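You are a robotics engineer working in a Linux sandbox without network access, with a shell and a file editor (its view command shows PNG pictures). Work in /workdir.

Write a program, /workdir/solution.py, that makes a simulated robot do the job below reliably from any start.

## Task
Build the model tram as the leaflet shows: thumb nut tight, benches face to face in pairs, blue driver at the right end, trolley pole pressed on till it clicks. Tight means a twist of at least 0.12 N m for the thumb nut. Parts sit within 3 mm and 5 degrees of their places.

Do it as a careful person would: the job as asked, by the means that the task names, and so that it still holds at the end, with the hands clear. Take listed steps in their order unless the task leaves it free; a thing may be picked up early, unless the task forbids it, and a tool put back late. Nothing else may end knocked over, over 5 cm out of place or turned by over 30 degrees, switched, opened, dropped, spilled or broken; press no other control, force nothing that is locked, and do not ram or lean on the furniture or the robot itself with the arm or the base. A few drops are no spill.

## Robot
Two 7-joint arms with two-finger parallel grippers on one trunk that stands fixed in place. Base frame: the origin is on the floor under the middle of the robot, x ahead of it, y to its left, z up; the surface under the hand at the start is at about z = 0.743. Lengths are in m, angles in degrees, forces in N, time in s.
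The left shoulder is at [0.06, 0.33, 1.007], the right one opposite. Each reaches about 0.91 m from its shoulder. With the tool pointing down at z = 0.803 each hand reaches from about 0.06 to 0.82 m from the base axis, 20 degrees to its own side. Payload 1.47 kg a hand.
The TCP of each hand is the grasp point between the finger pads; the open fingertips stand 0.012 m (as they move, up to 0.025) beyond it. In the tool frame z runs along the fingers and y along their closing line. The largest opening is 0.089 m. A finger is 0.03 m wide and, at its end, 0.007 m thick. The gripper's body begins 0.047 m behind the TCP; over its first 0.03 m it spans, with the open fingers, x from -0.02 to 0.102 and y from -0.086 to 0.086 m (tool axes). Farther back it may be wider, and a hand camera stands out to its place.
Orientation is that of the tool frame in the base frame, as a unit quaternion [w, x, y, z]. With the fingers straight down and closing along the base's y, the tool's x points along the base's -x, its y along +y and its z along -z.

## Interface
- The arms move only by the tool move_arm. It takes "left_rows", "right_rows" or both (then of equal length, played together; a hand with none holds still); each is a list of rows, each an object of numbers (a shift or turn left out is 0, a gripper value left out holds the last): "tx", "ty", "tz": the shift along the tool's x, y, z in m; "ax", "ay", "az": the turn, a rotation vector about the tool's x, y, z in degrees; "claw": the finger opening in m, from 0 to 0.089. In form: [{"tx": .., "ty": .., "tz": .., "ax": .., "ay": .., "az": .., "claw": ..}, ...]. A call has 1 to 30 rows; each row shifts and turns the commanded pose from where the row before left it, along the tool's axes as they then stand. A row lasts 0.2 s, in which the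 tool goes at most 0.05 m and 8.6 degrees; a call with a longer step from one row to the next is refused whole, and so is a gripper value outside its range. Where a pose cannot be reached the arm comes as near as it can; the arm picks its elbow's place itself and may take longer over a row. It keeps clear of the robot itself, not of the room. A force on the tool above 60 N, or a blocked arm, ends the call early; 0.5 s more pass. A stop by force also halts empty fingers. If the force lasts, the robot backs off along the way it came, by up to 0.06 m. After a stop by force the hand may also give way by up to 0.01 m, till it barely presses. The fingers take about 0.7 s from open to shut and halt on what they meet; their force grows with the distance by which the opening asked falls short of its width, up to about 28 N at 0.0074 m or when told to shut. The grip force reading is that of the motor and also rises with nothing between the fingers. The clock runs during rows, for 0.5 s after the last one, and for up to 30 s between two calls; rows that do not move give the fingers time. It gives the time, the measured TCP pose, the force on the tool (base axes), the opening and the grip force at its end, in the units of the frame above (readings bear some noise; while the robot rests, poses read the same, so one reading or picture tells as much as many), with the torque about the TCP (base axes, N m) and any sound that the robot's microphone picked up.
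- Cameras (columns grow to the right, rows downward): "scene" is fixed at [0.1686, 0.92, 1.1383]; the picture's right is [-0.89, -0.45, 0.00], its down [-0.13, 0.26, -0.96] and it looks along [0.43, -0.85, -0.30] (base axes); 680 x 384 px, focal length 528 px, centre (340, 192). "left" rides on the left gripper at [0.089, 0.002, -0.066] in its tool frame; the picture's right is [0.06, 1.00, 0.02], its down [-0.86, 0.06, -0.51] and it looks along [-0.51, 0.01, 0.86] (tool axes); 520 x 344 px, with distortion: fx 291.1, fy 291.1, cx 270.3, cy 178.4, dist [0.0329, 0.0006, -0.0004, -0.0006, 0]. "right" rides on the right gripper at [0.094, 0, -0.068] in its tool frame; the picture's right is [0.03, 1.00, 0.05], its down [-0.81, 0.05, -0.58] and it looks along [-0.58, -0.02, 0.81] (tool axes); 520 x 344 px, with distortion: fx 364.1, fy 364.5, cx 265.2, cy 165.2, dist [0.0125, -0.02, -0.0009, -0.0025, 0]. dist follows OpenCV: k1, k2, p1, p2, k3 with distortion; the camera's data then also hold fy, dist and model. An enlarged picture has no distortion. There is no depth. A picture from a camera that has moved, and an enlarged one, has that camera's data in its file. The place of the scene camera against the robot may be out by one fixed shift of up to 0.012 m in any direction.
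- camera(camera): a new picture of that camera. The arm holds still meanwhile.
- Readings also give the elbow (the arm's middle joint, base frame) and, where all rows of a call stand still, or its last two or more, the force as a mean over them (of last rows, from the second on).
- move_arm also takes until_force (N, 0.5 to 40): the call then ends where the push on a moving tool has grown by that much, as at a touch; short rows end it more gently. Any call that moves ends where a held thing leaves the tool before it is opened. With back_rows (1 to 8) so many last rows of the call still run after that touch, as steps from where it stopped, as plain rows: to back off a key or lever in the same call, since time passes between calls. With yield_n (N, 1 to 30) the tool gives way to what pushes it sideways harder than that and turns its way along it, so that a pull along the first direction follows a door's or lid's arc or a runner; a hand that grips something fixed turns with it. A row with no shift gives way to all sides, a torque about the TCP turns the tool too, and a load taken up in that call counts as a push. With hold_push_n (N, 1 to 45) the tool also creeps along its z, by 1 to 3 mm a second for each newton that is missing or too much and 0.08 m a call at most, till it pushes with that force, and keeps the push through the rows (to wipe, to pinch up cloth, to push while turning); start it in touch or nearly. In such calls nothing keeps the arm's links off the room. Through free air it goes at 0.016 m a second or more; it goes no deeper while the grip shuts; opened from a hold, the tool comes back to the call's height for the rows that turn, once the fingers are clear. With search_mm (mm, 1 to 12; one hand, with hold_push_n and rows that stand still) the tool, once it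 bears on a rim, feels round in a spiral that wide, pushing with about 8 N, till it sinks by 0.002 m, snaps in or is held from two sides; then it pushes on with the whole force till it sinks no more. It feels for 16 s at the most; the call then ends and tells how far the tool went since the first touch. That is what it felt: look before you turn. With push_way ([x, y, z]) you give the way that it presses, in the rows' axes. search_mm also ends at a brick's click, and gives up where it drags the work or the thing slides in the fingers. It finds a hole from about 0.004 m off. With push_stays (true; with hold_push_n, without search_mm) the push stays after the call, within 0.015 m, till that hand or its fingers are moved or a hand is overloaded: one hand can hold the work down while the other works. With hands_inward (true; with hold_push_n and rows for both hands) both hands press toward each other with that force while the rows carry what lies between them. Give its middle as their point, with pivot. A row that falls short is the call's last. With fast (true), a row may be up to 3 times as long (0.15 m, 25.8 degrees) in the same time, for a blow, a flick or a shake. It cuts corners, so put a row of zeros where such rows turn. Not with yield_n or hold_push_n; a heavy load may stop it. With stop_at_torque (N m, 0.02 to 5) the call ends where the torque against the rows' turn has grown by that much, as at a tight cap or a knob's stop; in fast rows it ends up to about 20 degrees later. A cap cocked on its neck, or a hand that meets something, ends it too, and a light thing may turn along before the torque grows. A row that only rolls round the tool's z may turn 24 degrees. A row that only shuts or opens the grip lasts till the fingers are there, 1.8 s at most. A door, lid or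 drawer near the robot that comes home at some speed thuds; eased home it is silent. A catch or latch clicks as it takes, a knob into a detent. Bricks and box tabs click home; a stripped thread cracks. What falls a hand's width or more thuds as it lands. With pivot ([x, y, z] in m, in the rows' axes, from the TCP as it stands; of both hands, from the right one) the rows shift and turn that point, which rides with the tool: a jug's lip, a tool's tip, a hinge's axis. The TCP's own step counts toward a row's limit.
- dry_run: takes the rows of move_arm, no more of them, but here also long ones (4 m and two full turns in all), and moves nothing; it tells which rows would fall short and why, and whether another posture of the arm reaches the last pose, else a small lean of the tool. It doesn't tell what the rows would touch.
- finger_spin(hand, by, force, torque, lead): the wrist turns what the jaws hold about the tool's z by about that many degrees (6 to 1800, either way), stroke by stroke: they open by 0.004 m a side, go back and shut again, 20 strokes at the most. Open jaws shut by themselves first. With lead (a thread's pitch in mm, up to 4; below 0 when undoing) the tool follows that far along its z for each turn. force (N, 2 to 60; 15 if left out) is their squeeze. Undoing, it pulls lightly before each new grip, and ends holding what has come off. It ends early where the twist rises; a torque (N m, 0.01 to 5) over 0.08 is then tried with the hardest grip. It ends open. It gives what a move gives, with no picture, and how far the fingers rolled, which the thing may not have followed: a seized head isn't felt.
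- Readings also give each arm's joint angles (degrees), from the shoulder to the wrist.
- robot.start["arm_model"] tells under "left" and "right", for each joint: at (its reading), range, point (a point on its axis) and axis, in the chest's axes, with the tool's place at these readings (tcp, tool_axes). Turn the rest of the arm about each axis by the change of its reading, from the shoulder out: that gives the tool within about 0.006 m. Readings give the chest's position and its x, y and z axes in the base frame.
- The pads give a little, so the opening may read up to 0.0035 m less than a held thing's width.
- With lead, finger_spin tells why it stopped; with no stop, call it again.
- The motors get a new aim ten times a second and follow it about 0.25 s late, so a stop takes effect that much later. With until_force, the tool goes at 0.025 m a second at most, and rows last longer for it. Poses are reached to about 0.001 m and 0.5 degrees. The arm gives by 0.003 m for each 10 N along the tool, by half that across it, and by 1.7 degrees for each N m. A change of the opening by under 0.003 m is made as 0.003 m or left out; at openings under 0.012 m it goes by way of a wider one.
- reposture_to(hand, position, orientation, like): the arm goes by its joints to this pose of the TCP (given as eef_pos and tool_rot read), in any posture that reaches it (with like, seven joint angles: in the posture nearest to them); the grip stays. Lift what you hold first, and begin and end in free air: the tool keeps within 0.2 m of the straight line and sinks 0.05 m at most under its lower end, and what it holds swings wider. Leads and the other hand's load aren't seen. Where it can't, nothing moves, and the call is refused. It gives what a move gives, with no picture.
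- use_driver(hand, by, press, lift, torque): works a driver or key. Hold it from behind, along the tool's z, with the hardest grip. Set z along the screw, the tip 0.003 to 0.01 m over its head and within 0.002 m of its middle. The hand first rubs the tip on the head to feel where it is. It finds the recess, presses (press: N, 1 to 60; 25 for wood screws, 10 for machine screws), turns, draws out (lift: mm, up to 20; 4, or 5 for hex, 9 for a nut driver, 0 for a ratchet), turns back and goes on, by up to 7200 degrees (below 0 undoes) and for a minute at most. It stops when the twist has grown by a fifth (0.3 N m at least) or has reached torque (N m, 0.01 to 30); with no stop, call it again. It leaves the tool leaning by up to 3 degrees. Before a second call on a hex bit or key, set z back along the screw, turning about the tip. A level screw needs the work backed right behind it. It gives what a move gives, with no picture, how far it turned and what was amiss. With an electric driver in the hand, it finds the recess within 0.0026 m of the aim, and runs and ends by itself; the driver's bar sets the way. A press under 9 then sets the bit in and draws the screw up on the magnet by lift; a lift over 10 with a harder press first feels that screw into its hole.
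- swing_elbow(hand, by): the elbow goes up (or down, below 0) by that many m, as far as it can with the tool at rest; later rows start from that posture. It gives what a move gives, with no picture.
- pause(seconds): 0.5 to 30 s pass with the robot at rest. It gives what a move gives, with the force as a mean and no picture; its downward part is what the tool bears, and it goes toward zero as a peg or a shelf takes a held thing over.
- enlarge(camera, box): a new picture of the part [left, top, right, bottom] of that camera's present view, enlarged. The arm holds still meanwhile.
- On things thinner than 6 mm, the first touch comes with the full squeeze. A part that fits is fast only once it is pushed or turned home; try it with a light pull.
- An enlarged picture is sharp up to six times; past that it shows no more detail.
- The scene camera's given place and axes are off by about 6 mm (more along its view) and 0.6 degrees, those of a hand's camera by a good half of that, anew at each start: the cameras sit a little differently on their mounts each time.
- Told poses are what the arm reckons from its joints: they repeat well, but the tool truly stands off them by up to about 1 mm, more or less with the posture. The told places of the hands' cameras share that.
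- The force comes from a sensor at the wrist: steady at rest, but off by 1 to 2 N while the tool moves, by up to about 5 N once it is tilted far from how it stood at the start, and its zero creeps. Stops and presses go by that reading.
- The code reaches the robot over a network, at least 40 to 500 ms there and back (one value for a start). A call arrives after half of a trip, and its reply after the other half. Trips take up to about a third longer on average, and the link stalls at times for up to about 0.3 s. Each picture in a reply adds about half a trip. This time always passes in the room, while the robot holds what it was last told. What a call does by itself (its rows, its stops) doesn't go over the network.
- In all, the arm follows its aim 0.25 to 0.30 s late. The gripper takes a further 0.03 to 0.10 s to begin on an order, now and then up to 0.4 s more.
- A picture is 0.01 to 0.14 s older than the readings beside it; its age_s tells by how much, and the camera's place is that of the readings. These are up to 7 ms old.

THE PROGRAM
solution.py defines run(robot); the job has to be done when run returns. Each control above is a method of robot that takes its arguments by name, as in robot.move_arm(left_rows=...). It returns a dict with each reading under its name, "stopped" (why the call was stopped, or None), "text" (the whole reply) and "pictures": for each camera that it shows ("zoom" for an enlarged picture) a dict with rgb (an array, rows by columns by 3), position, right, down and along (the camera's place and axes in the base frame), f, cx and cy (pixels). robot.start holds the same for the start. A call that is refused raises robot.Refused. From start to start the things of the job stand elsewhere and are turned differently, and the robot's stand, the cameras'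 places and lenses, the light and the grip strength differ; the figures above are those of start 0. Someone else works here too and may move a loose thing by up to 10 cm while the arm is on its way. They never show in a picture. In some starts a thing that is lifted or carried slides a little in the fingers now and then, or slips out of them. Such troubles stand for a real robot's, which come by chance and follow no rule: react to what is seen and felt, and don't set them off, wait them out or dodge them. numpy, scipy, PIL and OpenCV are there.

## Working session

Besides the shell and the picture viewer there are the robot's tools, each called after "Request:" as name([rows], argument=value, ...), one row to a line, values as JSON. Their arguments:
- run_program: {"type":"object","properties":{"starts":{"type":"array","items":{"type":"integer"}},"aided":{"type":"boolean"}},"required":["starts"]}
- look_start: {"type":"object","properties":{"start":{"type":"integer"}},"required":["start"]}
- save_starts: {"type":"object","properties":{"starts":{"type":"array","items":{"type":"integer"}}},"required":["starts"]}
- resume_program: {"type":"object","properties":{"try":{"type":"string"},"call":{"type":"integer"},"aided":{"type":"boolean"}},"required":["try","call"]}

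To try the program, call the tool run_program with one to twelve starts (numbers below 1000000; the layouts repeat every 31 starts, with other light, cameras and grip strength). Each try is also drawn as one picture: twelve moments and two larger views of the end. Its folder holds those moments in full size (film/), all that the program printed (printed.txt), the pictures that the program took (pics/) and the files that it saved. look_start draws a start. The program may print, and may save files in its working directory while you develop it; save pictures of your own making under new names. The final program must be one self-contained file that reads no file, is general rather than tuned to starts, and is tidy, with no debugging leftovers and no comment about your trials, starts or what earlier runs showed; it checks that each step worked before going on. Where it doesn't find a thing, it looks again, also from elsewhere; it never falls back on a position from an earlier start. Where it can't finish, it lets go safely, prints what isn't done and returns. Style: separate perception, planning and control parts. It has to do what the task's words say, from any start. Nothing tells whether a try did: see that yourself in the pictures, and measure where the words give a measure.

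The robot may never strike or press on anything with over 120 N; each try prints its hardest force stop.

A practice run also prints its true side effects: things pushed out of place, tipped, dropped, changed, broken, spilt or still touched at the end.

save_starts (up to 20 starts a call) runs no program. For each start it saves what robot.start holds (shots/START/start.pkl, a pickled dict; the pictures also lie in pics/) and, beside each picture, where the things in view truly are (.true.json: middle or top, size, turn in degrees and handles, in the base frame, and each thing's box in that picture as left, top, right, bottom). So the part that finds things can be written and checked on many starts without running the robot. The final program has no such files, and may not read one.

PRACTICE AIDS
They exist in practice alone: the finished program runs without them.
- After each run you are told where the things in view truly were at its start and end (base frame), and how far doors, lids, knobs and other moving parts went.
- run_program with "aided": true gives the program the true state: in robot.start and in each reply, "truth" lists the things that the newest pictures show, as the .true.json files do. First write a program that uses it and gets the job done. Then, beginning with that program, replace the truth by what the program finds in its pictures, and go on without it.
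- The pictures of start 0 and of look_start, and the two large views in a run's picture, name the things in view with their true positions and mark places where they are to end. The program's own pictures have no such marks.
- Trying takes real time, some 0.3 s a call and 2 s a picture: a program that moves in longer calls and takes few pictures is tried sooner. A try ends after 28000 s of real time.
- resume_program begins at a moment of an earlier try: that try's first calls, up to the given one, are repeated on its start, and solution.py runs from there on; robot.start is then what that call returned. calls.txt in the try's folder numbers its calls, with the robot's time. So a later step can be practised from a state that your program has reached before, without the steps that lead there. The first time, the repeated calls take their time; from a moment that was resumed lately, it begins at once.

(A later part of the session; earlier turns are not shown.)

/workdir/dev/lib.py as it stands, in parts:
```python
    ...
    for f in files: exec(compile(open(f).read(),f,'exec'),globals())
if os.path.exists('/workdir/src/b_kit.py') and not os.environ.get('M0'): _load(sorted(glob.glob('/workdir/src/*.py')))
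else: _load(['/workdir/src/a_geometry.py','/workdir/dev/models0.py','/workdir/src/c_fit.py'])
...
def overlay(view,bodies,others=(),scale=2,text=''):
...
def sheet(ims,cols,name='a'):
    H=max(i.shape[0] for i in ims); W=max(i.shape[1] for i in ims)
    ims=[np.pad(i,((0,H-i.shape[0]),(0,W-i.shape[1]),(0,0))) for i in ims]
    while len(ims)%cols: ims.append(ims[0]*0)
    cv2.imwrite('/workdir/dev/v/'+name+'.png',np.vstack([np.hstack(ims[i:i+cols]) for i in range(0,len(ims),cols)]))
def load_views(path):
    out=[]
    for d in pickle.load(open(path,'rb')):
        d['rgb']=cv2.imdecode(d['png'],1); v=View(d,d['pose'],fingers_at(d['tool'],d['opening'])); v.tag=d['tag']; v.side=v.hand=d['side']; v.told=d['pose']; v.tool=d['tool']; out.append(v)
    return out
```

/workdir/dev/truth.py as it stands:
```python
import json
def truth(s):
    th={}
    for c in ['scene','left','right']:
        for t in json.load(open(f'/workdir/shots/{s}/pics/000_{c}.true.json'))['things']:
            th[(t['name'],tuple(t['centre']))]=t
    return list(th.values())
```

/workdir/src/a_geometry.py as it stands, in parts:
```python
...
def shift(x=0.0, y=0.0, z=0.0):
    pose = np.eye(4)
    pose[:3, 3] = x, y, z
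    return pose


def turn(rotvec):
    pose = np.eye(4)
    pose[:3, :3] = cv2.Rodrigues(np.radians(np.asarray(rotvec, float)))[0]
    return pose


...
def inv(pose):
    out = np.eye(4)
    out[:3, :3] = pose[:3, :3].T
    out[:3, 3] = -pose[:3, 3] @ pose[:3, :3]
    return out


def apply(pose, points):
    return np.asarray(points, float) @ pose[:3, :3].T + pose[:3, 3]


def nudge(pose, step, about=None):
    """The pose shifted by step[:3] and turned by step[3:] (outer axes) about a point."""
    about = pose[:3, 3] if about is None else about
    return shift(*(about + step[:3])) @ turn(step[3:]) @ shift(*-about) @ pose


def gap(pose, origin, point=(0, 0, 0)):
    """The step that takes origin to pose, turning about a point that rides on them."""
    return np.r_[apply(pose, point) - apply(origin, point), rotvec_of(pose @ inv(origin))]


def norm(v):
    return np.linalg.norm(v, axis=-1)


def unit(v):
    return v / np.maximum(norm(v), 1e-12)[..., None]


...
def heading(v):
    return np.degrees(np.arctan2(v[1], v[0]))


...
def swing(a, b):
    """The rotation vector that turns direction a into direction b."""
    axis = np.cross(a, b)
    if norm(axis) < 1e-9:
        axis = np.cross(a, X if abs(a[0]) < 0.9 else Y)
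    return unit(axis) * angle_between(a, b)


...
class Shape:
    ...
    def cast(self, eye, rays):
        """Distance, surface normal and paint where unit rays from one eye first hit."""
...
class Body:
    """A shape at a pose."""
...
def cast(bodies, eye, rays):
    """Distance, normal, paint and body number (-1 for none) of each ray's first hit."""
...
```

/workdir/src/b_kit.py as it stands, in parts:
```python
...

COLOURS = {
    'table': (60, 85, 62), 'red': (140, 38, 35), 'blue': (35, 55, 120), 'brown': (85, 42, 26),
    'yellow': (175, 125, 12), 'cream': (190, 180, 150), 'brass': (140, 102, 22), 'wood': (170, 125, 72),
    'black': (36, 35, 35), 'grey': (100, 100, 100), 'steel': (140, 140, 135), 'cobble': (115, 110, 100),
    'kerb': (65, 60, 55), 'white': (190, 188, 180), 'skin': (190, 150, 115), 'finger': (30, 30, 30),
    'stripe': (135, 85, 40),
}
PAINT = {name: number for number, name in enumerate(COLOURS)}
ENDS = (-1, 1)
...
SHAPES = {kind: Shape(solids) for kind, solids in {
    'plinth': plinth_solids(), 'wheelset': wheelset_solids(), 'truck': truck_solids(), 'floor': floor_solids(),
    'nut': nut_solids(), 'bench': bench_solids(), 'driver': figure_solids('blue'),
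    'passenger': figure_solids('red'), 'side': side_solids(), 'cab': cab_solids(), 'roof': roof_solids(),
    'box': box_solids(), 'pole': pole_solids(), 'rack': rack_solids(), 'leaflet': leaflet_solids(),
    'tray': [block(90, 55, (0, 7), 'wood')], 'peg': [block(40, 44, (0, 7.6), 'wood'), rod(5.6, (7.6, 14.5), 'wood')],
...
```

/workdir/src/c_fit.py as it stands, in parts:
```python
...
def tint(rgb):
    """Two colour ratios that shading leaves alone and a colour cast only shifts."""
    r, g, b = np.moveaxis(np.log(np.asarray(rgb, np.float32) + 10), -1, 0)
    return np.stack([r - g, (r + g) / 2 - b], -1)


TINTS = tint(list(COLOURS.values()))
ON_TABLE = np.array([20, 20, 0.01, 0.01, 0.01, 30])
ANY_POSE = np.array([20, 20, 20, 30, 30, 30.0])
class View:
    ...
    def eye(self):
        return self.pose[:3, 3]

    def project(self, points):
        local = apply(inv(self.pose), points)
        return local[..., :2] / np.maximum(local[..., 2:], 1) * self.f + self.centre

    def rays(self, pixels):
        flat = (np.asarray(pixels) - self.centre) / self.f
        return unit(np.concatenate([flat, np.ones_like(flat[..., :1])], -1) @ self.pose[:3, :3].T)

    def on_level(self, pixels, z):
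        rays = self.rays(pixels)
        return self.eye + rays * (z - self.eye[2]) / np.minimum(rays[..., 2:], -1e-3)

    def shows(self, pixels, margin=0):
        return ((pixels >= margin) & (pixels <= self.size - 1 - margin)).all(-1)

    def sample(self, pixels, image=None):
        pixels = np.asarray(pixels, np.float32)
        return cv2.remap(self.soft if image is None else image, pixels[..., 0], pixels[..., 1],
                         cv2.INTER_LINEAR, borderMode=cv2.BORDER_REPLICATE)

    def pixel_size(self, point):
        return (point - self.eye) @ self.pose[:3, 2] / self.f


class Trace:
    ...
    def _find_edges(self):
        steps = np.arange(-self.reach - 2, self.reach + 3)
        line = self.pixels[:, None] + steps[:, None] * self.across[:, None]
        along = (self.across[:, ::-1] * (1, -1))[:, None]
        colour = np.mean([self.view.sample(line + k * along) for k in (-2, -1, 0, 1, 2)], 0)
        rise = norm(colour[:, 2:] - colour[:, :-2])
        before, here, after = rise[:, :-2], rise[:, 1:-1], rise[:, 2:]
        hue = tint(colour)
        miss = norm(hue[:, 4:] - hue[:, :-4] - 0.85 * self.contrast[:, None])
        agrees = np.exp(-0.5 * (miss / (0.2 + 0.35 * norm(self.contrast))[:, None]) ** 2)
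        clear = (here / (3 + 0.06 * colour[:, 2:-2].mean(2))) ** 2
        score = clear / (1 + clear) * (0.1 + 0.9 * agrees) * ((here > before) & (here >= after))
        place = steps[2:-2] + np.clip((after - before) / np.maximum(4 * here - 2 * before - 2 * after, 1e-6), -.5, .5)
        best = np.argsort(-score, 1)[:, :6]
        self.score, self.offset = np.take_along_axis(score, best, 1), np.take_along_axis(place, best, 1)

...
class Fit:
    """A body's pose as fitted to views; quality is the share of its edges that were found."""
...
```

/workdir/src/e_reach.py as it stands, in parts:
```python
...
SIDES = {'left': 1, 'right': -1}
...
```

View /workdir/dev/v/a.png

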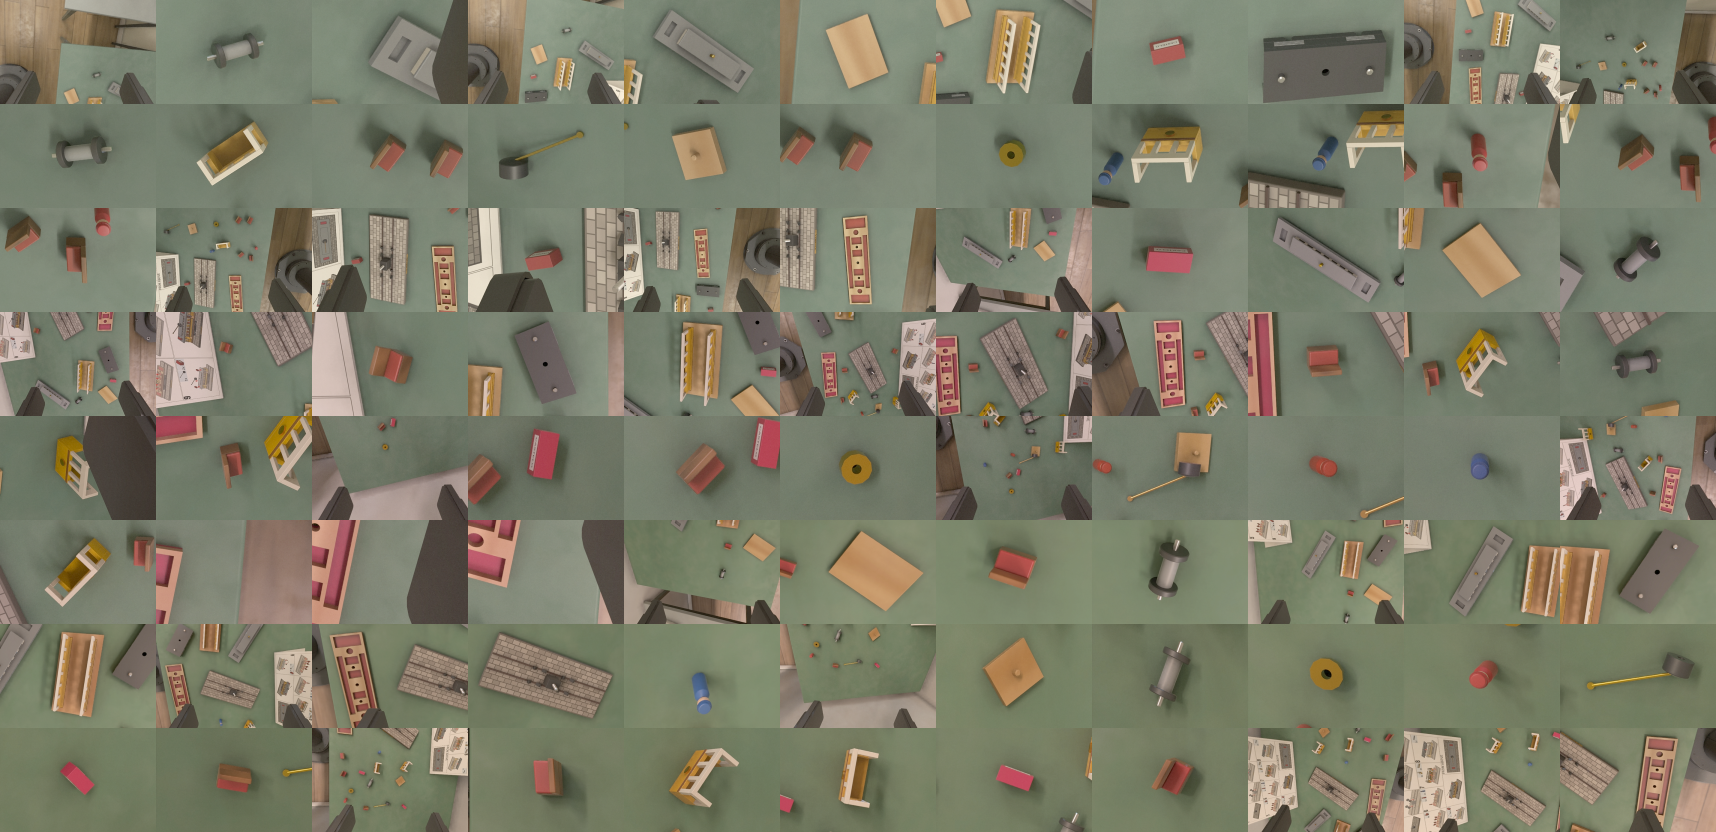

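```bash
cd /workdir && cat >> src/c_fit.py <<'E'


def calibrate(fits):
    """The correction to a camera's told place, and the true pose of the flat thing that it saw in fits."""
    middle = fits[0].body.shape.middle
    rough = shift(*fits[0].pose[:3, 3]) @ turn(Z * heading(fits[0].pose[:3, 0]))
    arm_error = np.diag(np.repeat([0.3, 0.08], 3) ** 2)
    weights = [np.linalg.inv(np.linalg.cholesky(np.linalg.inv(fit.knowledge) + arm_error)) for fit in fits]

    def unpack(p):
        return shift(*p[:3]) @ turn(p[3:6]), nudge(rough, np.r_[p[6:9], 0, 0, p[9]])

    def misses(p):
        correction, pose = unpack(p)
        seeming = [fit.views[0].pose @ inv(correction) @ inv(fit.views[0].pose) @ pose for fit in fits]
        return np.concatenate([p[:3] / 4, p[3:6] / 0.6,
                               *[w @ gap(s, fit.pose, middle) for w, s, fit in zip(weights, seeming, fits)]])

    plain = least_squares(misses, np.zeros(10)).x
    return unpack(least_squares(misses, plain, loss='soft_l1', f_scale=2).x)
E
cd dev; cat > t5.py <<'E'
from lib import *
from truth import truth
NAMES={'cobbled plinth':'plinth','wheelset':'wheelset','tram truck':'truck','tram floor':'floor','tram bench':'bench','driver figure':'driver','passenger figure':'passenger','tram side':'side','tram cab':'cab','tram roof':'roof','destination box':'box'}
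def true_bodies(s):
    out=[]
    for t in truth(s%31):
        k=NAMES[t['name']]; out.append(Body(k,shift(*np.array(t['centre'])*1000)@turn(Z*t['yaw'])@shift(*-SHAPES[k].middle*(0,0,1))))
    return out
RUNS={0:'010',1:'010',3:'012',9:'012',13:'012'}
def calibrated(s,verbose=False):
    V=load_views(f'/workdir/runs/{RUNS[s]}_start{s}/views.pkl'); B=true_bodies(s); F=[b for b in B if b.kind=='floor'][0]; zs=[]
    for h in SIDES:
        fits=[]
        for v in V:
            if v.side==h and v.tag=='calib':
                f=Fit(F,[v],freedom=[20,20,10,.01,.01,30],reach=14); fits.append(Fit(f.body,[v],freedom=ANY_POSE,reach=2))
        C,P=calibrate(fits); zs.append(P[2,3])
        if verbose: print(s,h,[round(f.quality,2) for f in fits],gap(C,np.eye(4)),gap(P,F.pose),'res',np.std([gap(f.views[0].pose@C@inv(f.views[0].pose)@f.pose,P) for f in fits],0))
        for v in V:
            if v.side==h: v.pose=v.told@C
    return V,B,np.mean(zs)
if __name__=='__main__':
    import collections
    S=collections.defaultdict(list)
    for s in RUNS:
        V,B,z=calibrated(s,True)
        for v in V:
            if v.tag=='wide': continue
            sm=cv2.blur(v.soft,(9,9)); r,g,b=np.moveaxis(np.log(sm+4),-1,0); gr=np.minimum(g-r,g-b); c=np.median(sm[gr>np.percentile(gr,95)-.08],0)
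            im=v.soft*np.array(COLOURS['table'])/c
            px=np.stack(np.meshgrid(np.arange(0,520,3),np.arange(0,v.size[1],3)),-1); d,n,p,o=cast(B+v.fingers,v.eye,v.rays(px.reshape(-1,2))); p=p.reshape(px.shape[:2])
            for k,i in PAINT.items():
                m=cv2.erode((p==i).astype('u1'),np.ones((3,3),'u1'))>0
                if m.sum()>3 and k!='table':
                    x=im[::3,::3][m]; x=x[np.random.permutation(len(x))[:40]]; S[k].append(np.c_[tint(x),np.log(x.mean(1)+10),x])
    for k,v in S.items():
        v=np.vstack(v); q=np.percentile(v[:,:3],[10,90],0); print(k,len(v),np.median(v,0)[3:].round(),np.median(v,0)[:3],(q[1]-q[0])/2.56,'was',TINTS[PAINT[k]])
E
python3 t5.py
```

```text
0 left [np.float64(0.85), np.float64(0.54), np.float64(0.84), np.float64(0.63), np.float64(0.86), np.float64(0.75)] [-2.56 -1.69 -1.82 -0.29  0.27 -0.15] [-0.4  -0.37  1.01  0.    0.   -0.31] res [0.18 0.17 0.37 0.14 0.68 0.02]
0 right [np.float64(0.83), np.float64(0.72), np.float64(0.8), np.float64(0.72), np.float64(0.82), np.float64(0.95)] [-0.76  1.13  1.19 -0.08  0.15  0.06] [ 0.14  0.05  1.01  0.    0.   -0.07] res [0.16 0.11 0.62 0.41 0.7  0.04]
1 left [np.float64(0.92), np.float64(0.92), np.float64(0.84), np.float64(0.77), np.float64(0.83), np.float64(0.9)] [-1.34 -2.2   2.74  0.07 -0.29  0.18] [-0.64  0.15  0.67  0.    0.    0.02] res [0.34 0.16 0.59 0.31 1.44 0.06]
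1 right [np.float64(0.86), np.float64(0.59), np.float64(0.84), np.float64(0.68), np.float64(0.86), np.float64(0.82)] [ 1.49  1.69 -1.09 -0.27  0.11 -0.01] [-0.15  0.14  0.82  0.    0.    0.07] res [0.28 0.18 0.43 0.23 1.22 0.05]
3 left [np.float64(0.85), np.float64(0.54), np.float64(0.79), np.float64(0.54), np.float64(0.86), np.float64(0.68)] [ 0.62 -2.89 -4.59 -0.02 -0.18  0.03] [-0.37  0.71 -0.01  0.    0.   -0.1 ] res [0.27 0.06 0.57 0.16 0.99 0.02]
3 right [np.float64(0.9), np.float64(0.66), np.float64(0.83), np.float64(0.84), np.float64(0.85), np.float64(0.83)] [ 0.85 -0.25 -4.37 -0.3  -0.03 -0.1 ] [ 0.32  0.13 -0.08  0.    0.   -0.09] res [0.17 0.2  0.33 0.2  1.57 0.05]
9 left [np.float64(0.85), np.float64(0.74), np.float64(0.83), np.float64(0.52), np.float64(0.86), np.float64(0.89)] [ 2.22 -1.96 -0.66 -0.13 -0.17 -0.2 ] [ 0.43 -0.64  0.2   0.    0.    0.06] res [0.23 0.17 0.49 0.18 0.56 0.04]
9 right [np.float64(0.86), np.float64(0.72), np.float64(0.81), np.float64(0.76), np.float64(0.82), np.float64(0.93)] [ 1.29 -0.8  -0.54  0.21  0.18 -0.27] [0.45 0.09 0.24 0.   0.   0.3 ] res [0.17 0.12 0.49 0.38 1.3  0.06]
13 left [np.float64(0.83), np.float64(0.76), np.float64(0.83), np.float64(0.7), np.float64(0.85), np.float64(0.88)] [ 0.55 -3.1   0.08  0.15 -0.27 -0.39] [ 0.78 -0.28 -0.25  0.    0.   -0.28] res [0.28 0.19 0.54 0.14 1.22 0.03]
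13 right [np.float64(0.87), np.float64(0.72), np.float64(0.81), np.float64(0.74), np.float64(0.84), np.float64(0.87)] [-0.51 -0.34 -2.68  0.02 -0.02  0.38] [ 1.24 -1.05  0.64  0.    0.   -0.03] res [0.26 0.12 0.43 0.09 1.39 0.07]
red 4417 [91. 41. 35.] [0.66 0.44 4.19] [0.22 0.16 0.22] was [1.14 0.63]
brown 1826 [58. 42. 25.] [0.25 0.53 3.94] [0.12 0.12 0.36] was [0.6  0.67]
yellow 1533 [105.  81.  14.] [0.22 1.19 4.34] [0.06 0.43 0.28] was [0.32 1.97]
black 1702 [33. 36. 32.] [-0.09  0.07  3.78] [0.06 0.08 0.31] was [0.02 0.01]
grey 1148 [80. 90. 85.] [-0.11 -0.    4.55] [0.03 0.07 0.21] was [0. 0.]
steel 547 [ 90. 100.  84.] [-0.12  0.07  4.63] [0.05 0.12 0.39] was [0.   0.03]
cream 1364 [155. 164. 137.] [-0.06  0.17  5.09] [0.04 0.09 0.25] was [0.05 0.2 ]
finger 2198 [27. 29. 23.] [-0.07  0.14  3.59] [0.05 0.07 0.2 ] was [0. 0.]
brass 299 [57. 46.  8.] [0.16 0.99 3.85] [0.15 0.34 0.32] was [0.29 1.4 ]
wood 3145 [131. 116.  77.] [0.1  0.44 4.77] [0.08 0.08 0.13] was [0.29 0.64]
cobble 2603 [91. 94. 80.] [-0.04  0.14  4.59] [0.04 0.07 0.22] was [0.04 0.11]
kerb 1297 [40. 43. 36.] [-0.05  0.17  3.91] [0.06 0.08 0.23] was [0.07 0.11]
blue 280 [30. 49. 78.] [-0.38 -0.56  4.13] [0.06 0.14 0.42] was [-0.37 -0.88]
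skin 22 [69. 63. 41.] [0.07 0.41 4.21] [0.01 0.15 0.24] was [0.22 0.36]
stripe 72 [35. 27. 12.] [0.21 0.63 3.54] [0.07 0.12 0.07] was [0.42 0.85]
```

```bash
cd /workdir && python3 - <<'E'
import re
s=open('src/b_kit.py').read()
new="""COLOURS = {
    'table': (67, 85, 66), 'red': (115, 40, 37), 'blue': (33, 49, 90), 'brown': (70, 42, 26),
    'yellow': (125, 86, 13), 'cream': (170, 162, 140), 'brass': (90, 65, 10), 'wood': (140, 108, 72),
    'black': (36, 36, 34), 'grey': (89, 90, 90), 'steel': (105, 105, 98), 'cobble': (100, 94, 85),
    'kerb': (46, 43, 38), 'white': (150, 146, 135), 'skin': (115, 90, 62), 'finger': (30, 29, 25),
    'stripe': (75, 48, 22),
}"""
s=re.sub(r"COLOURS = \{.*?\n\}",new,s,flags=re.S,count=1); open('src/b_kit.py','w').write(s)
E
cd dev; python3 - <<'E'
from t5 import *
V,B,z=calibrated(0); F=[b for b in B if b.kind=='floor'][0]; ims=[]
C=[v for v in V if v.tag=='calib'][:6]
F=Fit(F,C,freedom=[5,5,5,.01,.01,5]).body
for v in C:
    f=Fit(F,[v],freedom=ANY_POSE,reach=2); g=Fit(F,[v],freedom=[5,5,5,.1,.1,5],reach=2); print(round(f.quality,2),gap(f.pose,F.pose),np.sqrt(np.diag(np.linalg.inv(f.knowledge))),round(g.quality,2),gap(g.pose,F.pose))
    ims.append(overlay(v,[g.body],scale=3)[250:800])
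sheet([ims[1],ims[3]],1)
E
```

```text
0.87 [ 0.01  0.05  0.48  0.01 -0.33 -0.02] [0.09 0.19 0.43 0.52 1.32 0.09] 0.87 [-0.    0.06  0.47  0.   -0.   -0.03]
0.55 [-0.42  0.05 -0.23 -0.12  0.26 -0.06] [0.49 0.27 0.91 0.35 0.71 0.2 ] 0.55 [-0.23  0.14  0.1  -0.01  0.   -0.12]
0.85 [ 0.15 -0.29 -0.01 -0.34 -1.71 -0.01] [0.07 0.14 0.25 0.29 0.77 0.07] 0.85 [-0.04 -0.24  0.03 -0.   -0.02 -0.01]
0.68 [-0.06  0.21 -0.46  0.1   0.09 -0.  ] [0.31 0.24 0.65 0.38 0.48 0.17] 0.68 [ 0.02  0.15 -0.32  0.    0.    0.03]
0.89 [-0.04  0.23  0.51  0.08  0.59 -0.02] [0.09 0.19 0.41 0.52 1.36 0.09] 0.88 [-0.01  0.21  0.5  -0.    0.   -0.02]
0.75 [ 0.17  0.11 -0.36  0.08 -0.23  0.03] [0.25 0.12 0.58 0.33 0.65 0.15] 0.76 [ 0.07  0.11 -0.17  0.   -0.   -0.02]
```

View /workdir/dev/v/a.png

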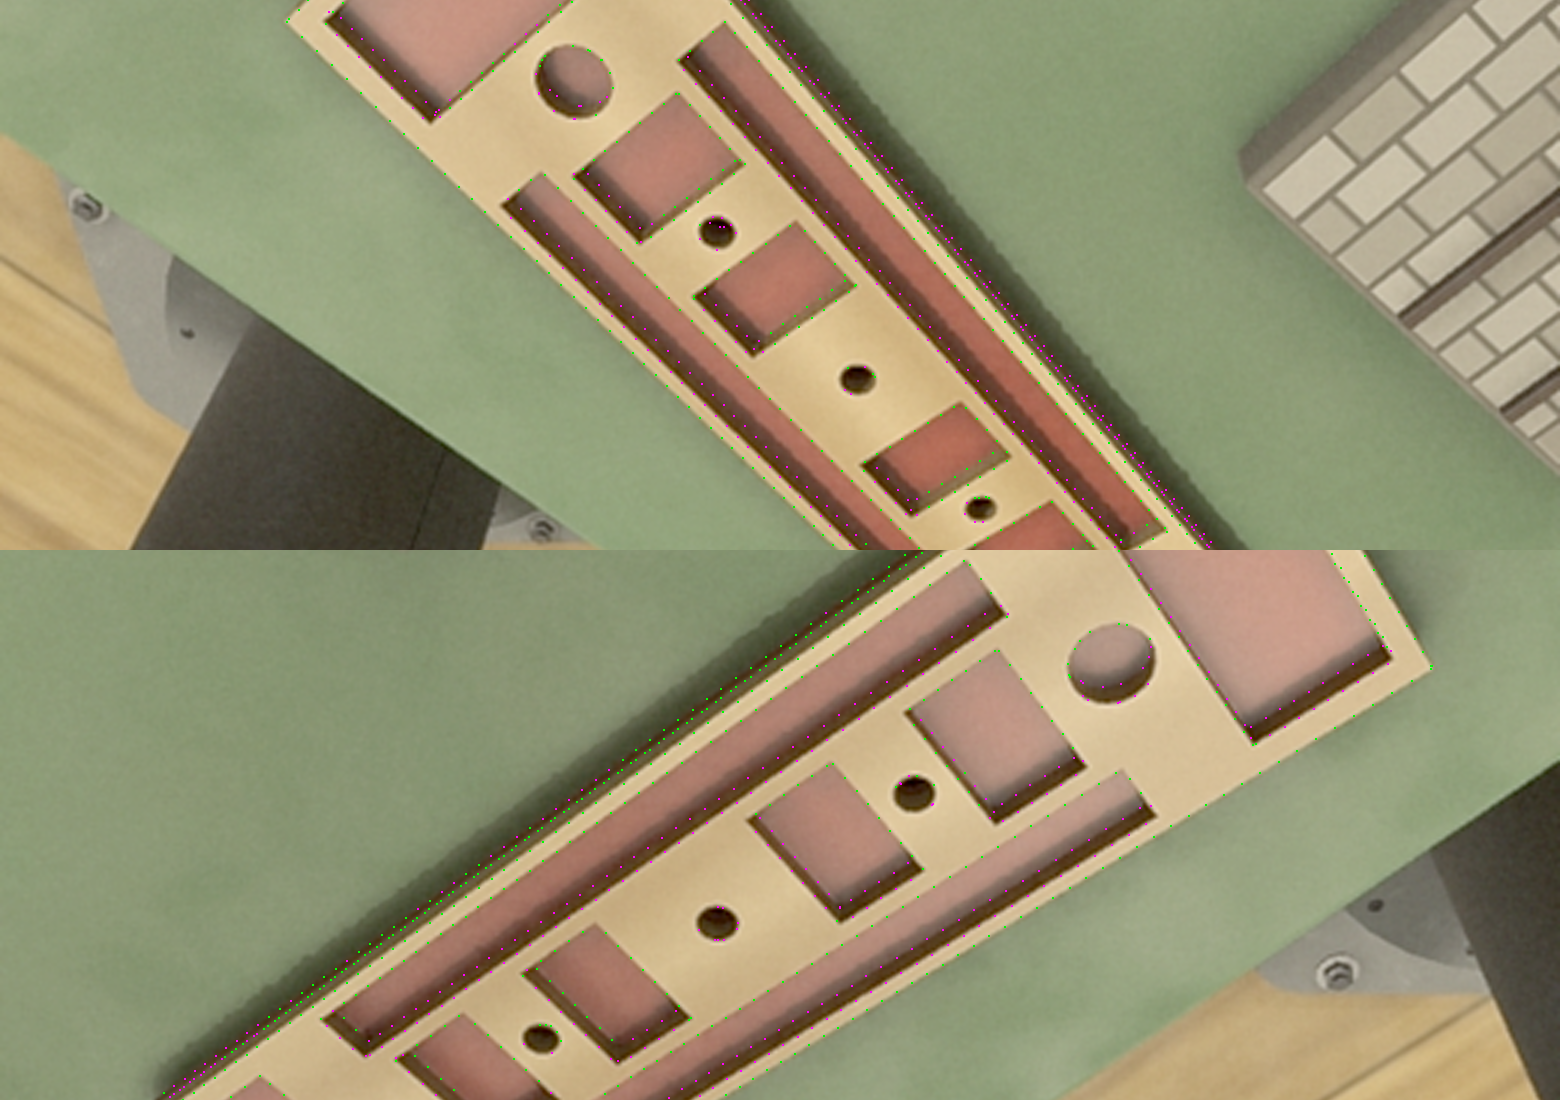

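```bash
cd /workdir && python3 - <<'E'
s=open('src/c_fit.py').read()
s=s.replace("""        hue = tint(colour)
""","""        hue, light = tint(colour), lightness(colour)
""")
s=s.replace("""        agrees = np.exp(-0.5 * (miss / (0.2 + 0.35 * norm(self.contrast))[:, None]) ** 2)
""","""        leeway = 0.2 + 0.35 * norm(self.contrast)[:, None] + 0.4 * np.abs(light[:, 4:] - light[:, :-4])
        agrees = np.exp(-0.5 * (miss / leeway) ** 2)
""")
s=s.replace("""TINTS = tint(list(COLOURS.values()))
""","""def lightness(rgb):
    return np.log(np.asarray(rgb, np.float32).mean(-1) + 10)


TINTS, LIGHTNESSES = tint(list(COLOURS.values())), lightness(list(COLOURS.values()))
""")
open('src/c_fit.py','w').write(s)
E
cat >> src/b_kit.py <<'E'

COUNTS = {'leaflet': 1, 'plinth': 1, 'floor': 1, 'roof': 1, 'side': 2, 'rack': 1, 'truck': 1, 'tray': 1, 'cab': 2,
          'peg': 1, 'wheelset': 2, 'pole': 1, 'bench': 4, 'box': 2, 'nut': 1, 'driver': 1, 'passenger': 1}
FIXTURES = ('leaflet', 'rack', 'tray', 'peg', 'stray')
ROUND = ('nut', 'driver', 'passenger')
ONE_WAY = ('leaflet', 'bench', 'side', 'cab', 'pole')
LYING_UPS = {
    'truck': [-Z, Y], 'floor': [-Z, Y], 'roof': [-Z, Y], 'nut': [X], 'driver': [X, -Z], 'passenger': [X, -Z],
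    'bench': [X, -X, Y, -Y, unit(np.array([-15.5, 0, -12]))], 'cab': [X, -X, Y, -Y, -Z], 'box': [X, Y, -Z],
    'side': [unit(Y + 0.04 * Z), unit(-Y + 0.07 * Z)],
}


def ups(kind, toppled=True):
    """The directions of a thing that may point up while it rests; the usual ones come first."""
    usual = [unit(np.array([0.17, end, 0.02])) for end in ENDS] if kind == 'pole' else [Z]
    return usual + (LYING_UPS.get(kind, []) if toppled else [])


def resting(kind, up, yaw, spot):
    """The pose of a thing that rests with its middle over a spot."""
    shape, pose = SHAPES[kind], turn(Z * yaw) @ turn(swing(up, Z))
    return shift(*(spot - np.r_[apply(pose, shape.middle)[:2], apply(pose, shape.hull)[:, 2].min()])) @ pose
E
cat > src/d_detect.py <<'E'


# ======================================================================================
# Perception: recognising the things in a picture
# ======================================================================================

def table_colour(view):
    """The colour of the greenest wide area in a view."""
    smooth = cv2.blur(view.soft, (9, 9))
    r, g, b = np.moveaxis(np.log(smooth + 4), -1, 0)
    greenness = np.minimum(g - r, g - b)
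    return np.median(smooth[greenness > np.percentile(greenness, 95) - 0.08], 0)


def grown(mask, pixels):
    return cv2.dilate(mask.astype(np.uint8), np.ones((2 * pixels + 1,) * 2, np.uint8)) > 0


def pixel_grid(low, high, cell):
    return np.stack(np.meshgrid(*[np.arange(a, b + cell, cell) for a, b in zip(low, high)]), -1)


class Sketch:
    """A coarse drawing of the paints that a body would show in a view, and a ring around them."""

    def __init__(self, view, body, others=(), cells=36):
        corners = view.project(body.hull)
        self.cell = max(1.0, 2 * body.shape.radius / max(view.pixel_size(body.middle), 0.02) / cells)
        self.grid = pixel_grid(np.maximum(corners.min(0), -2000) - 3 * self.cell,
                               np.minimum(corners.max(0), 2500) + 3 * self.cell, self.cell)
        _, _, paint, owner = cast([body, *others], view.eye, view.rays(self.grid.reshape(-1, 2)))
        self.paint, owner = paint.reshape(self.grid.shape[:2]), owner.reshape(self.grid.shape[:2])
        self.inside = owner == 0
        self.ring = grown(self.inside, 3) & ~grown(self.inside, 1)


class Evidence:
    """How well each paint would explain each pixel of a view, beside what is known to be there."""

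    def __init__(self, view, known):
        self.view, self.known = view, list(known)
        self.match = self._match_paints()
        self.table = cv2.morphologyEx((self.match[0] > 0.5).astype(np.uint8), cv2.MORPH_OPEN, np.ones((5, 5), np.uint8))
        self.open = np.ones_like(self.table)
        for finger in view.fingers:
            for solid in finger.shape.solids:
                corners = view.project(apply(finger.pose, solid.points)).clip(-5000, 5000)
                cv2.fillConvexPoly(self.open, cv2.convexHull(corners.astype(np.int32)), 0)
        self.open = ~grown(self.open == 0, int(view.f / 50))
        self.explain()

    def _match_paints(self):
        rgb = self.view.soft * (COLOURS['table'] / self.view.green).astype(np.float32)
        green = np.float32(COLOURS['table'])
        share = rgb @ green / (green @ green)
        off_green = norm(rgb - share[..., None] * green) / (1.2 + 0.045 * norm(rgb))
        if (off_green < 0.6).mean() > 0.05:
            exposure = np.clip(np.median(share[off_green < 0.6]), 0.5, 2)
            rgb, share = rgb / exposure, share / exposure
        hue, light = tint(rgb), lightness(rgb)
        match = [1 / (1 + off_green ** 6 + (share / 1.9) ** 12 + (0.33 / (share + 0.01)) ** 8)]
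        for paint_hue, paint_light in zip(TINTS[1:], LIGHTNESSES[1:]):
            depth = np.clip(hue @ paint_hue / (paint_hue @ paint_hue + 1e-6), 0.5, 1.4)
            miss = (norm(hue - depth[..., None] * paint_hue) / (0.17 + 0.12 * norm(paint_hue))) ** 2
            lighter = light - paint_light
            miss += (lighter / np.where(lighter > 0, 0.55, 0.95)) ** 2
            match.append((1 - match[0]) / (1 + (miss / 2) ** 2))
        return np.array(match, np.float32)

    def explain(self):
        """Works out which pixels the table and the known bodies leave unexplained."""
        view = self.view
        grid = pixel_grid((0, 0), view.size, 3)
        _, _, paint, owner = cast(self.known, view.eye, view.rays(grid.reshape(-1, 2)))
        rows, columns = ((np.arange(n) + 1) // 3 for n in view.size[::-1])
        paint, owner = (a.reshape(grid.shape[:2])[rows][:, columns] for a in (paint, owner))
        slack = int(np.clip(view.f / 250, 2, 8))
        self.explained = np.max([self.match[p] * grown(paint == p, slack) for p in np.unique(paint)], 0)
        self.covered = grown(owner >= 0, slack)
        self.explained[self.covered] = np.maximum(np.minimum(1, 2.5 * self.explained), self.match[0])[self.covered]
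        self.strange = (1 - self.explained) * self.open
        seeming = 0.4 * (1 - self.match[0]) + 0.6 * self.match
        self.gain = (seeming * self.strange - self.explained * ~self.covered) * self.open

    def blobs(self):
        """The pixels of each unexplained patch on the table, the largest first."""
        if not self.table.any():
            return []
        mask = cv2.fillConvexPoly(np.zeros_like(self.table), cv2.convexHull(cv2.findNonZero(self.table)), 1)
        mask = cv2.morphologyEx(mask & (self.strange > 0.5), cv2.MORPH_CLOSE, np.ones((3, 3), np.uint8))
        labels = cv2.connectedComponents(mask)[1]
        stout = labels[~grown(mask == 0, int(np.clip(self.view.f / 200, 2, 12)))]
        return sorted((np.argwhere(labels == k)[:, ::-1] for k in np.unique(stout)), key=len, reverse=True)

    def _cells(self, image, grid, cell):
        image = cv2.blur(image, (int(cell) | 1,) * 2)
        return self.view.sample(grid, image) * self.view.shows(grid)

    def slide(self, body, blob, cache):
        """The body slid along its level to where it best explains a blob, and its score there."""
        view, sketch = self.view, Sketch(self.view, body)
        key = round(sketch.cell, 1)
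        if key not in cache:
            grid = pixel_grid(blob.min(0) - 44 * sketch.cell, blob.max(0) + 44 * sketch.cell, sketch.cell)
            own = np.zeros_like(self.strange)
            own[blob[:, 1], blob[:, 0]] = 1
            cache[key] = grid, self._cells(own, grid, sketch.cell), self._cells(self.strange, grid, sketch.cell), {}
        grid, own, strange, gains = cache[key]

        def summed(image, mask):
            return cv2.matchTemplate(image, mask.astype(np.float32), cv2.TM_CCORR)

        area = max(sketch.inside.sum(), 1)
        score = -0.4 * summed(strange, sketch.ring) / max(sketch.ring.sum(), 1)
        for paint in np.unique(sketch.paint[sketch.inside]):
            if paint not in gains:
                gains[paint] = self._cells(self.gain[paint], grid, sketch.cell)
            score += summed(gains[paint], sketch.inside & (sketch.paint == paint)) / area
        score[summed(own, sketch.inside) < 0.1 * area] = -1
        row, column = np.unravel_index(score.argmax(), score.shape)
        middle = view.on_level(view.project(body.middle) + grid[row, column] - sketch.grid[0, 0], body.middle[2])
        return score.max(), body.at(shift(*(middle - body.middle)) @ body.pose)

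    def rate(self, body):
        """How well a body's paints match what shows of it, and which share of it shows."""
        sketch = Sketch(self.view, body, self.known, 64)
        pixels = np.clip(np.rint(sketch.grid).astype(int), 0, self.view.size - 1)
        at = pixels[..., 1], pixels[..., 0]
        shown = self.view.shows(sketch.grid) & self.open[at]
        inside, ring = sketch.inside & shown, sketch.ring & shown
        if not inside.any():
            return 0.0, 0.0
        agree = 0.4 + 0.6 * self.match[(sketch.paint, *at)] - 1.4 * self.match[0][at]
        score = agree[inside].mean() - 0.4 * self.strange[at][ring].sum() / max(ring.sum(), 1)
        return score, inside.sum() / Sketch(self.view, body, (), 64).inside.sum()


class Sighting:
    """A guess at a body, fitted to a view and judged by its edges and its paints."""

    def __init__(self, evidence, body, freedom=None, reach=None):
        view = evidence.view
        if freedom is None:
            upright = body.pose[2, 2] > 0.999
            freedom = [20, 20, 0.4, 0.05, 0.05, 30] if upright else [20, 20, 1, 4, 4, 30]
        self.fit = Fit(body, [view], evidence.known, freedom, reach or max(3.0, 0.08 * body.shape.radius))
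        self.body = self.fit.body
        self.paints, self.shown = evidence.rate(self.body)
        self.score = (self.paints + self.fit.quality) / 2


def guesses(evidence, blob, kinds, levels, toppled):
    """Resting bodies that may explain a blob, with their scores, the best first."""
    view, cache, found = evidence.view, {}, []
    for kind in kinds:
        for number, up in enumerate(ups(kind, toppled)):
            full = 30 if kind in ROUND and abs(up[2]) == 1 else 180 if kind not in ONE_WAY and abs(up[2]) == 1 else 360
            for level in levels(kind):
                height = Body(kind, resting(kind, up, 0, Z * level)).middle[2]
                spot = np.r_[view.on_level(blob.mean(0), height)[:2], level]
                sketch = Sketch(view, Body(kind, resting(kind, up, 45, spot)))
                if sketch.inside.sum() * sketch.cell ** 2 > (12 if kind == 'leaflet' else 5) * len(blob):
                    continue

                def tried(yaw, spot):
                    return *evidence.slide(Body(kind, resting(kind, up, yaw, spot)), blob, cache), yaw

                coarse = [tried(yaw, spot) for yaw in range(0, full, 20)]
                peaks = [c for k, c in enumerate(coarse) if c[0] >= max(coarse[k - 1][0], coarse[(k + 1) % len(coarse)][0])]
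                for best in sorted(peaks, key=lambda c: -c[0])[:2]:
                    for step in (8, 3) if best[0] > 0.1 else ():
                        there = np.r_[best[1].middle[:2], level]
                        best = max((tried(best[2] + k * step, there) for k in (-1, 0, 1)), key=lambda c: c[0])
                    found.append(best[:2])
    return sorted(found, key=lambda guess: -guess[0])
E
cd dev; cat > t6.py <<'E'
from t5 import *
for s in map(int,sys.argv[1:]):
    V,B,z=calibrated(s); ims=[]
    for h in SIDES:
        g=table_colour([v for v in V if v.side==h][0])
        for v in V:
            if v.side==h: v.green=g
    for v in V:
        if v.tag!='zoom': continue
        t=time.time(); ev=Evidence(v,[]); bl=ev.blobs()
        if not bl: continue
        blob=min(bl,key=lambda b:norm(b.mean(0)-v.size/2))
        G=guesses(ev,blob,COUNTS,lambda k:[z+4] if k=='side' else [z],False); t1=time.time()
        S=sorted([(Sighting(ev,b),sc) for sc,b in G[:4]],key=lambda x:-x[0].score)
        print(len(ims),f'{t1-t:.1f} {time.time()-t1:.1f}',' | '.join(f'{x.body.kind[:5]} {sc:.2f} p{x.paints:.2f} q{x.fit.quality:.2f}' for x,sc in S[:3]))
        im=overlay(v,[S[0][0].body],scale=1,text=str(len(ims))); ims.append(cv2.resize(im,None,fx=.55,fy=.55,interpolation=cv2.INTER_AREA))
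    sheet(ims,6)
E
python3 t6.py 9
```

```text
0 0.3 0.1 box 0.88 p0.88 q0.91 | bench 0.53 p0.47 q0.48 | passe 0.55 p0.48 q0.17
1 1.0 0.1 roof 0.79 p0.90 q0.80 | tray 0.78 p0.77 q0.65 | peg 0.68 p0.67 q0.59
2 0.6 0.1 peg 0.80 p0.79 q0.39 | peg 0.80 p0.79 q0.39 | tray 0.71 p0.67 q0.47
3 0.4 0.1 wheel 0.70 p0.75 q0.71 | bench 0.33 p0.27 q0.43 | pole 0.35 p0.37 q0.20
4 0.4 0.0 bench 0.97 p0.96 q0.83 | bench 0.73 p0.63 q0.61 | box 0.66 p0.60 q0.53
5 0.4 0.1 bench 0.93 p0.94 q0.70 | bench 0.70 p0.63 q0.43 | box 0.66 p0.59 q0.33
6 0.6 0.1 truck 0.90 p0.95 q0.95 | tray 0.65 p0.64 q0.56 | wheel 0.66 p0.63 q0.16
7 0.7 0.1 side 0.75 p0.78 q0.80 | side 0.74 p0.76 q0.67 | rack 0.84 p0.72 q0.61
8 1.2 0.1 plint 0.93 p0.98 q0.76 | peg 0.78 p0.76 q0.70 | tray 0.78 p0.76 q0.56
9 0.8 0.1 floor 0.84 p0.95 q0.94 | box 0.65 p0.54 q0.63 | box 0.64 p0.57 q0.49
10 0.3 0.1 bench 0.93 p0.95 q0.59 | bench 0.68 p0.56 q0.50 | box 0.69 p0.56 q0.45
11 0.6 0.1 cab 0.88 p0.91 q0.79 | cab 0.52 p0.52 q0.55 | nut 0.57 p0.50 q0.31
12 0.4 0.1 wheel 0.59 p0.68 q0.78 | cab 0.25 p0.26 q0.33 | pole 0.33 p0.31 q0.28
13 0.5 0.1 cab 0.57 p0.93 q0.78 | cab 0.46 p0.86 q0.58 | nut 0.68 p0.59 q0.24
14 0.3 0.1 bench 0.86 p0.89 q0.71 | box 0.62 p0.61 q0.56 | bench 0.63 p0.64 q0.50
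15 0.3 0.1 box 0.81 p0.81 q0.89 | bench 0.47 p0.31 q0.39 | passe 0.56 p0.45 q0.21
16 0.3 0.1 bench 0.90 p0.90 q0.74 | box 0.70 p0.60 q0.48 | passe 0.75 p0.72 q0.32
17 0.3 0.1 nut 0.94 p0.90 q0.68 | drive 0.22 p0.15 q0.16 | passe 0.24 p0.08 q0.21
18 0.5 0.1 peg 0.89 p0.89 q0.57 | pole 0.69 p0.79 q0.63 | peg 0.78 p0.73 q0.54
19 0.2 0.1 passe 0.96 p0.96 q0.83 | passe 0.96 p0.96 q0.81 | drive 0.40 p0.40 q0.41
20 0.2 0.1 drive 0.98 p0.98 q0.84 | passe 0.40 p0.40 q0.55 | pole -0.08 p-0.49 q0.07
21 0.5 0.1 cab 0.87 p0.92 q0.86 | cab 0.82 p0.85 q0.68 | nut 0.68 p0.65 q0.34
22 0.4 0.1 bench 0.66 p0.67 q0.43 | box 0.75 p0.57 q0.47 | bench 0.64 p0.59 q0.41
23 0.4 0.1 box 0.58 p0.52 q0.35 | box 0.69 p0.51 q0.32 | passe 0.67 p0.59 q0.14
```

```bash
cd /workdir/dev; python3 - <<'E'
from t5 import *
for s in (0,1,3,9,13):
    V,B,z=calibrated(s)
    for h in SIDES:
        g=table_colour([v for v in V if v.side==h][0])
        for v in V:
            if v.side==h: v.green=g
    for v in V:
        if v.tag!='zoom': continue
        ev=Evidence(v,[]); bl=ev.blobs()
        if not bl: continue
        b=min(bl,key=lambda b:norm(b.mean(0)-v.size/2))
        if ev.match[PAINT['wood']][b[:,1],b[:,0]].mean()>.85 and v.shows(b,3).all():
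            r=cv2.minAreaRect(v.on_level(b,z+6)[:,:2].astype('f4')); print(s,np.round(r[0]),np.round(sorted(r[1]),1))
    if s in(3,13):
        ims=globals().setdefault('ims',[]); ims+=[overlay(v,[],scale=1,text=f'{s} {i}') for i,v in enumerate(V) if v.tag=='wide'][1::1][:2]+[[overlay(v,[],scale=1,text=f'{s} {i}') for i,v in enumerate(V) if v.tag=='wide'][5]]
sheet(ims,3)
E
```

```text
0 [557. 411.] [56.1 82.9]
0 [ 752. -293.] [43.1 49.5]
1 [576. 276.] [56.3 82.9]
1 [ 765. -447.] [42.6 44.7]
1 [ 739. -172.] [118.4 270.3]
3 [375. 497.] [52.9 77.9]
3 [718.  34.] [120.6 266.5]
3 [ 713. -155.] [43.6 51.3]
9 [481. 436.] [55.1 82.9]
9 [676.  23.] [114.9 269.6]
9 [ 696. -235.] [ 57.8 115.5]
13 [414. 386.] [60.5 90.8]
13 [521. 243.] [ 82.7 155. ]
13 [600. -16.] [114.2 266.2]
13 [ 664. -294.] [43.3 46.2]
```

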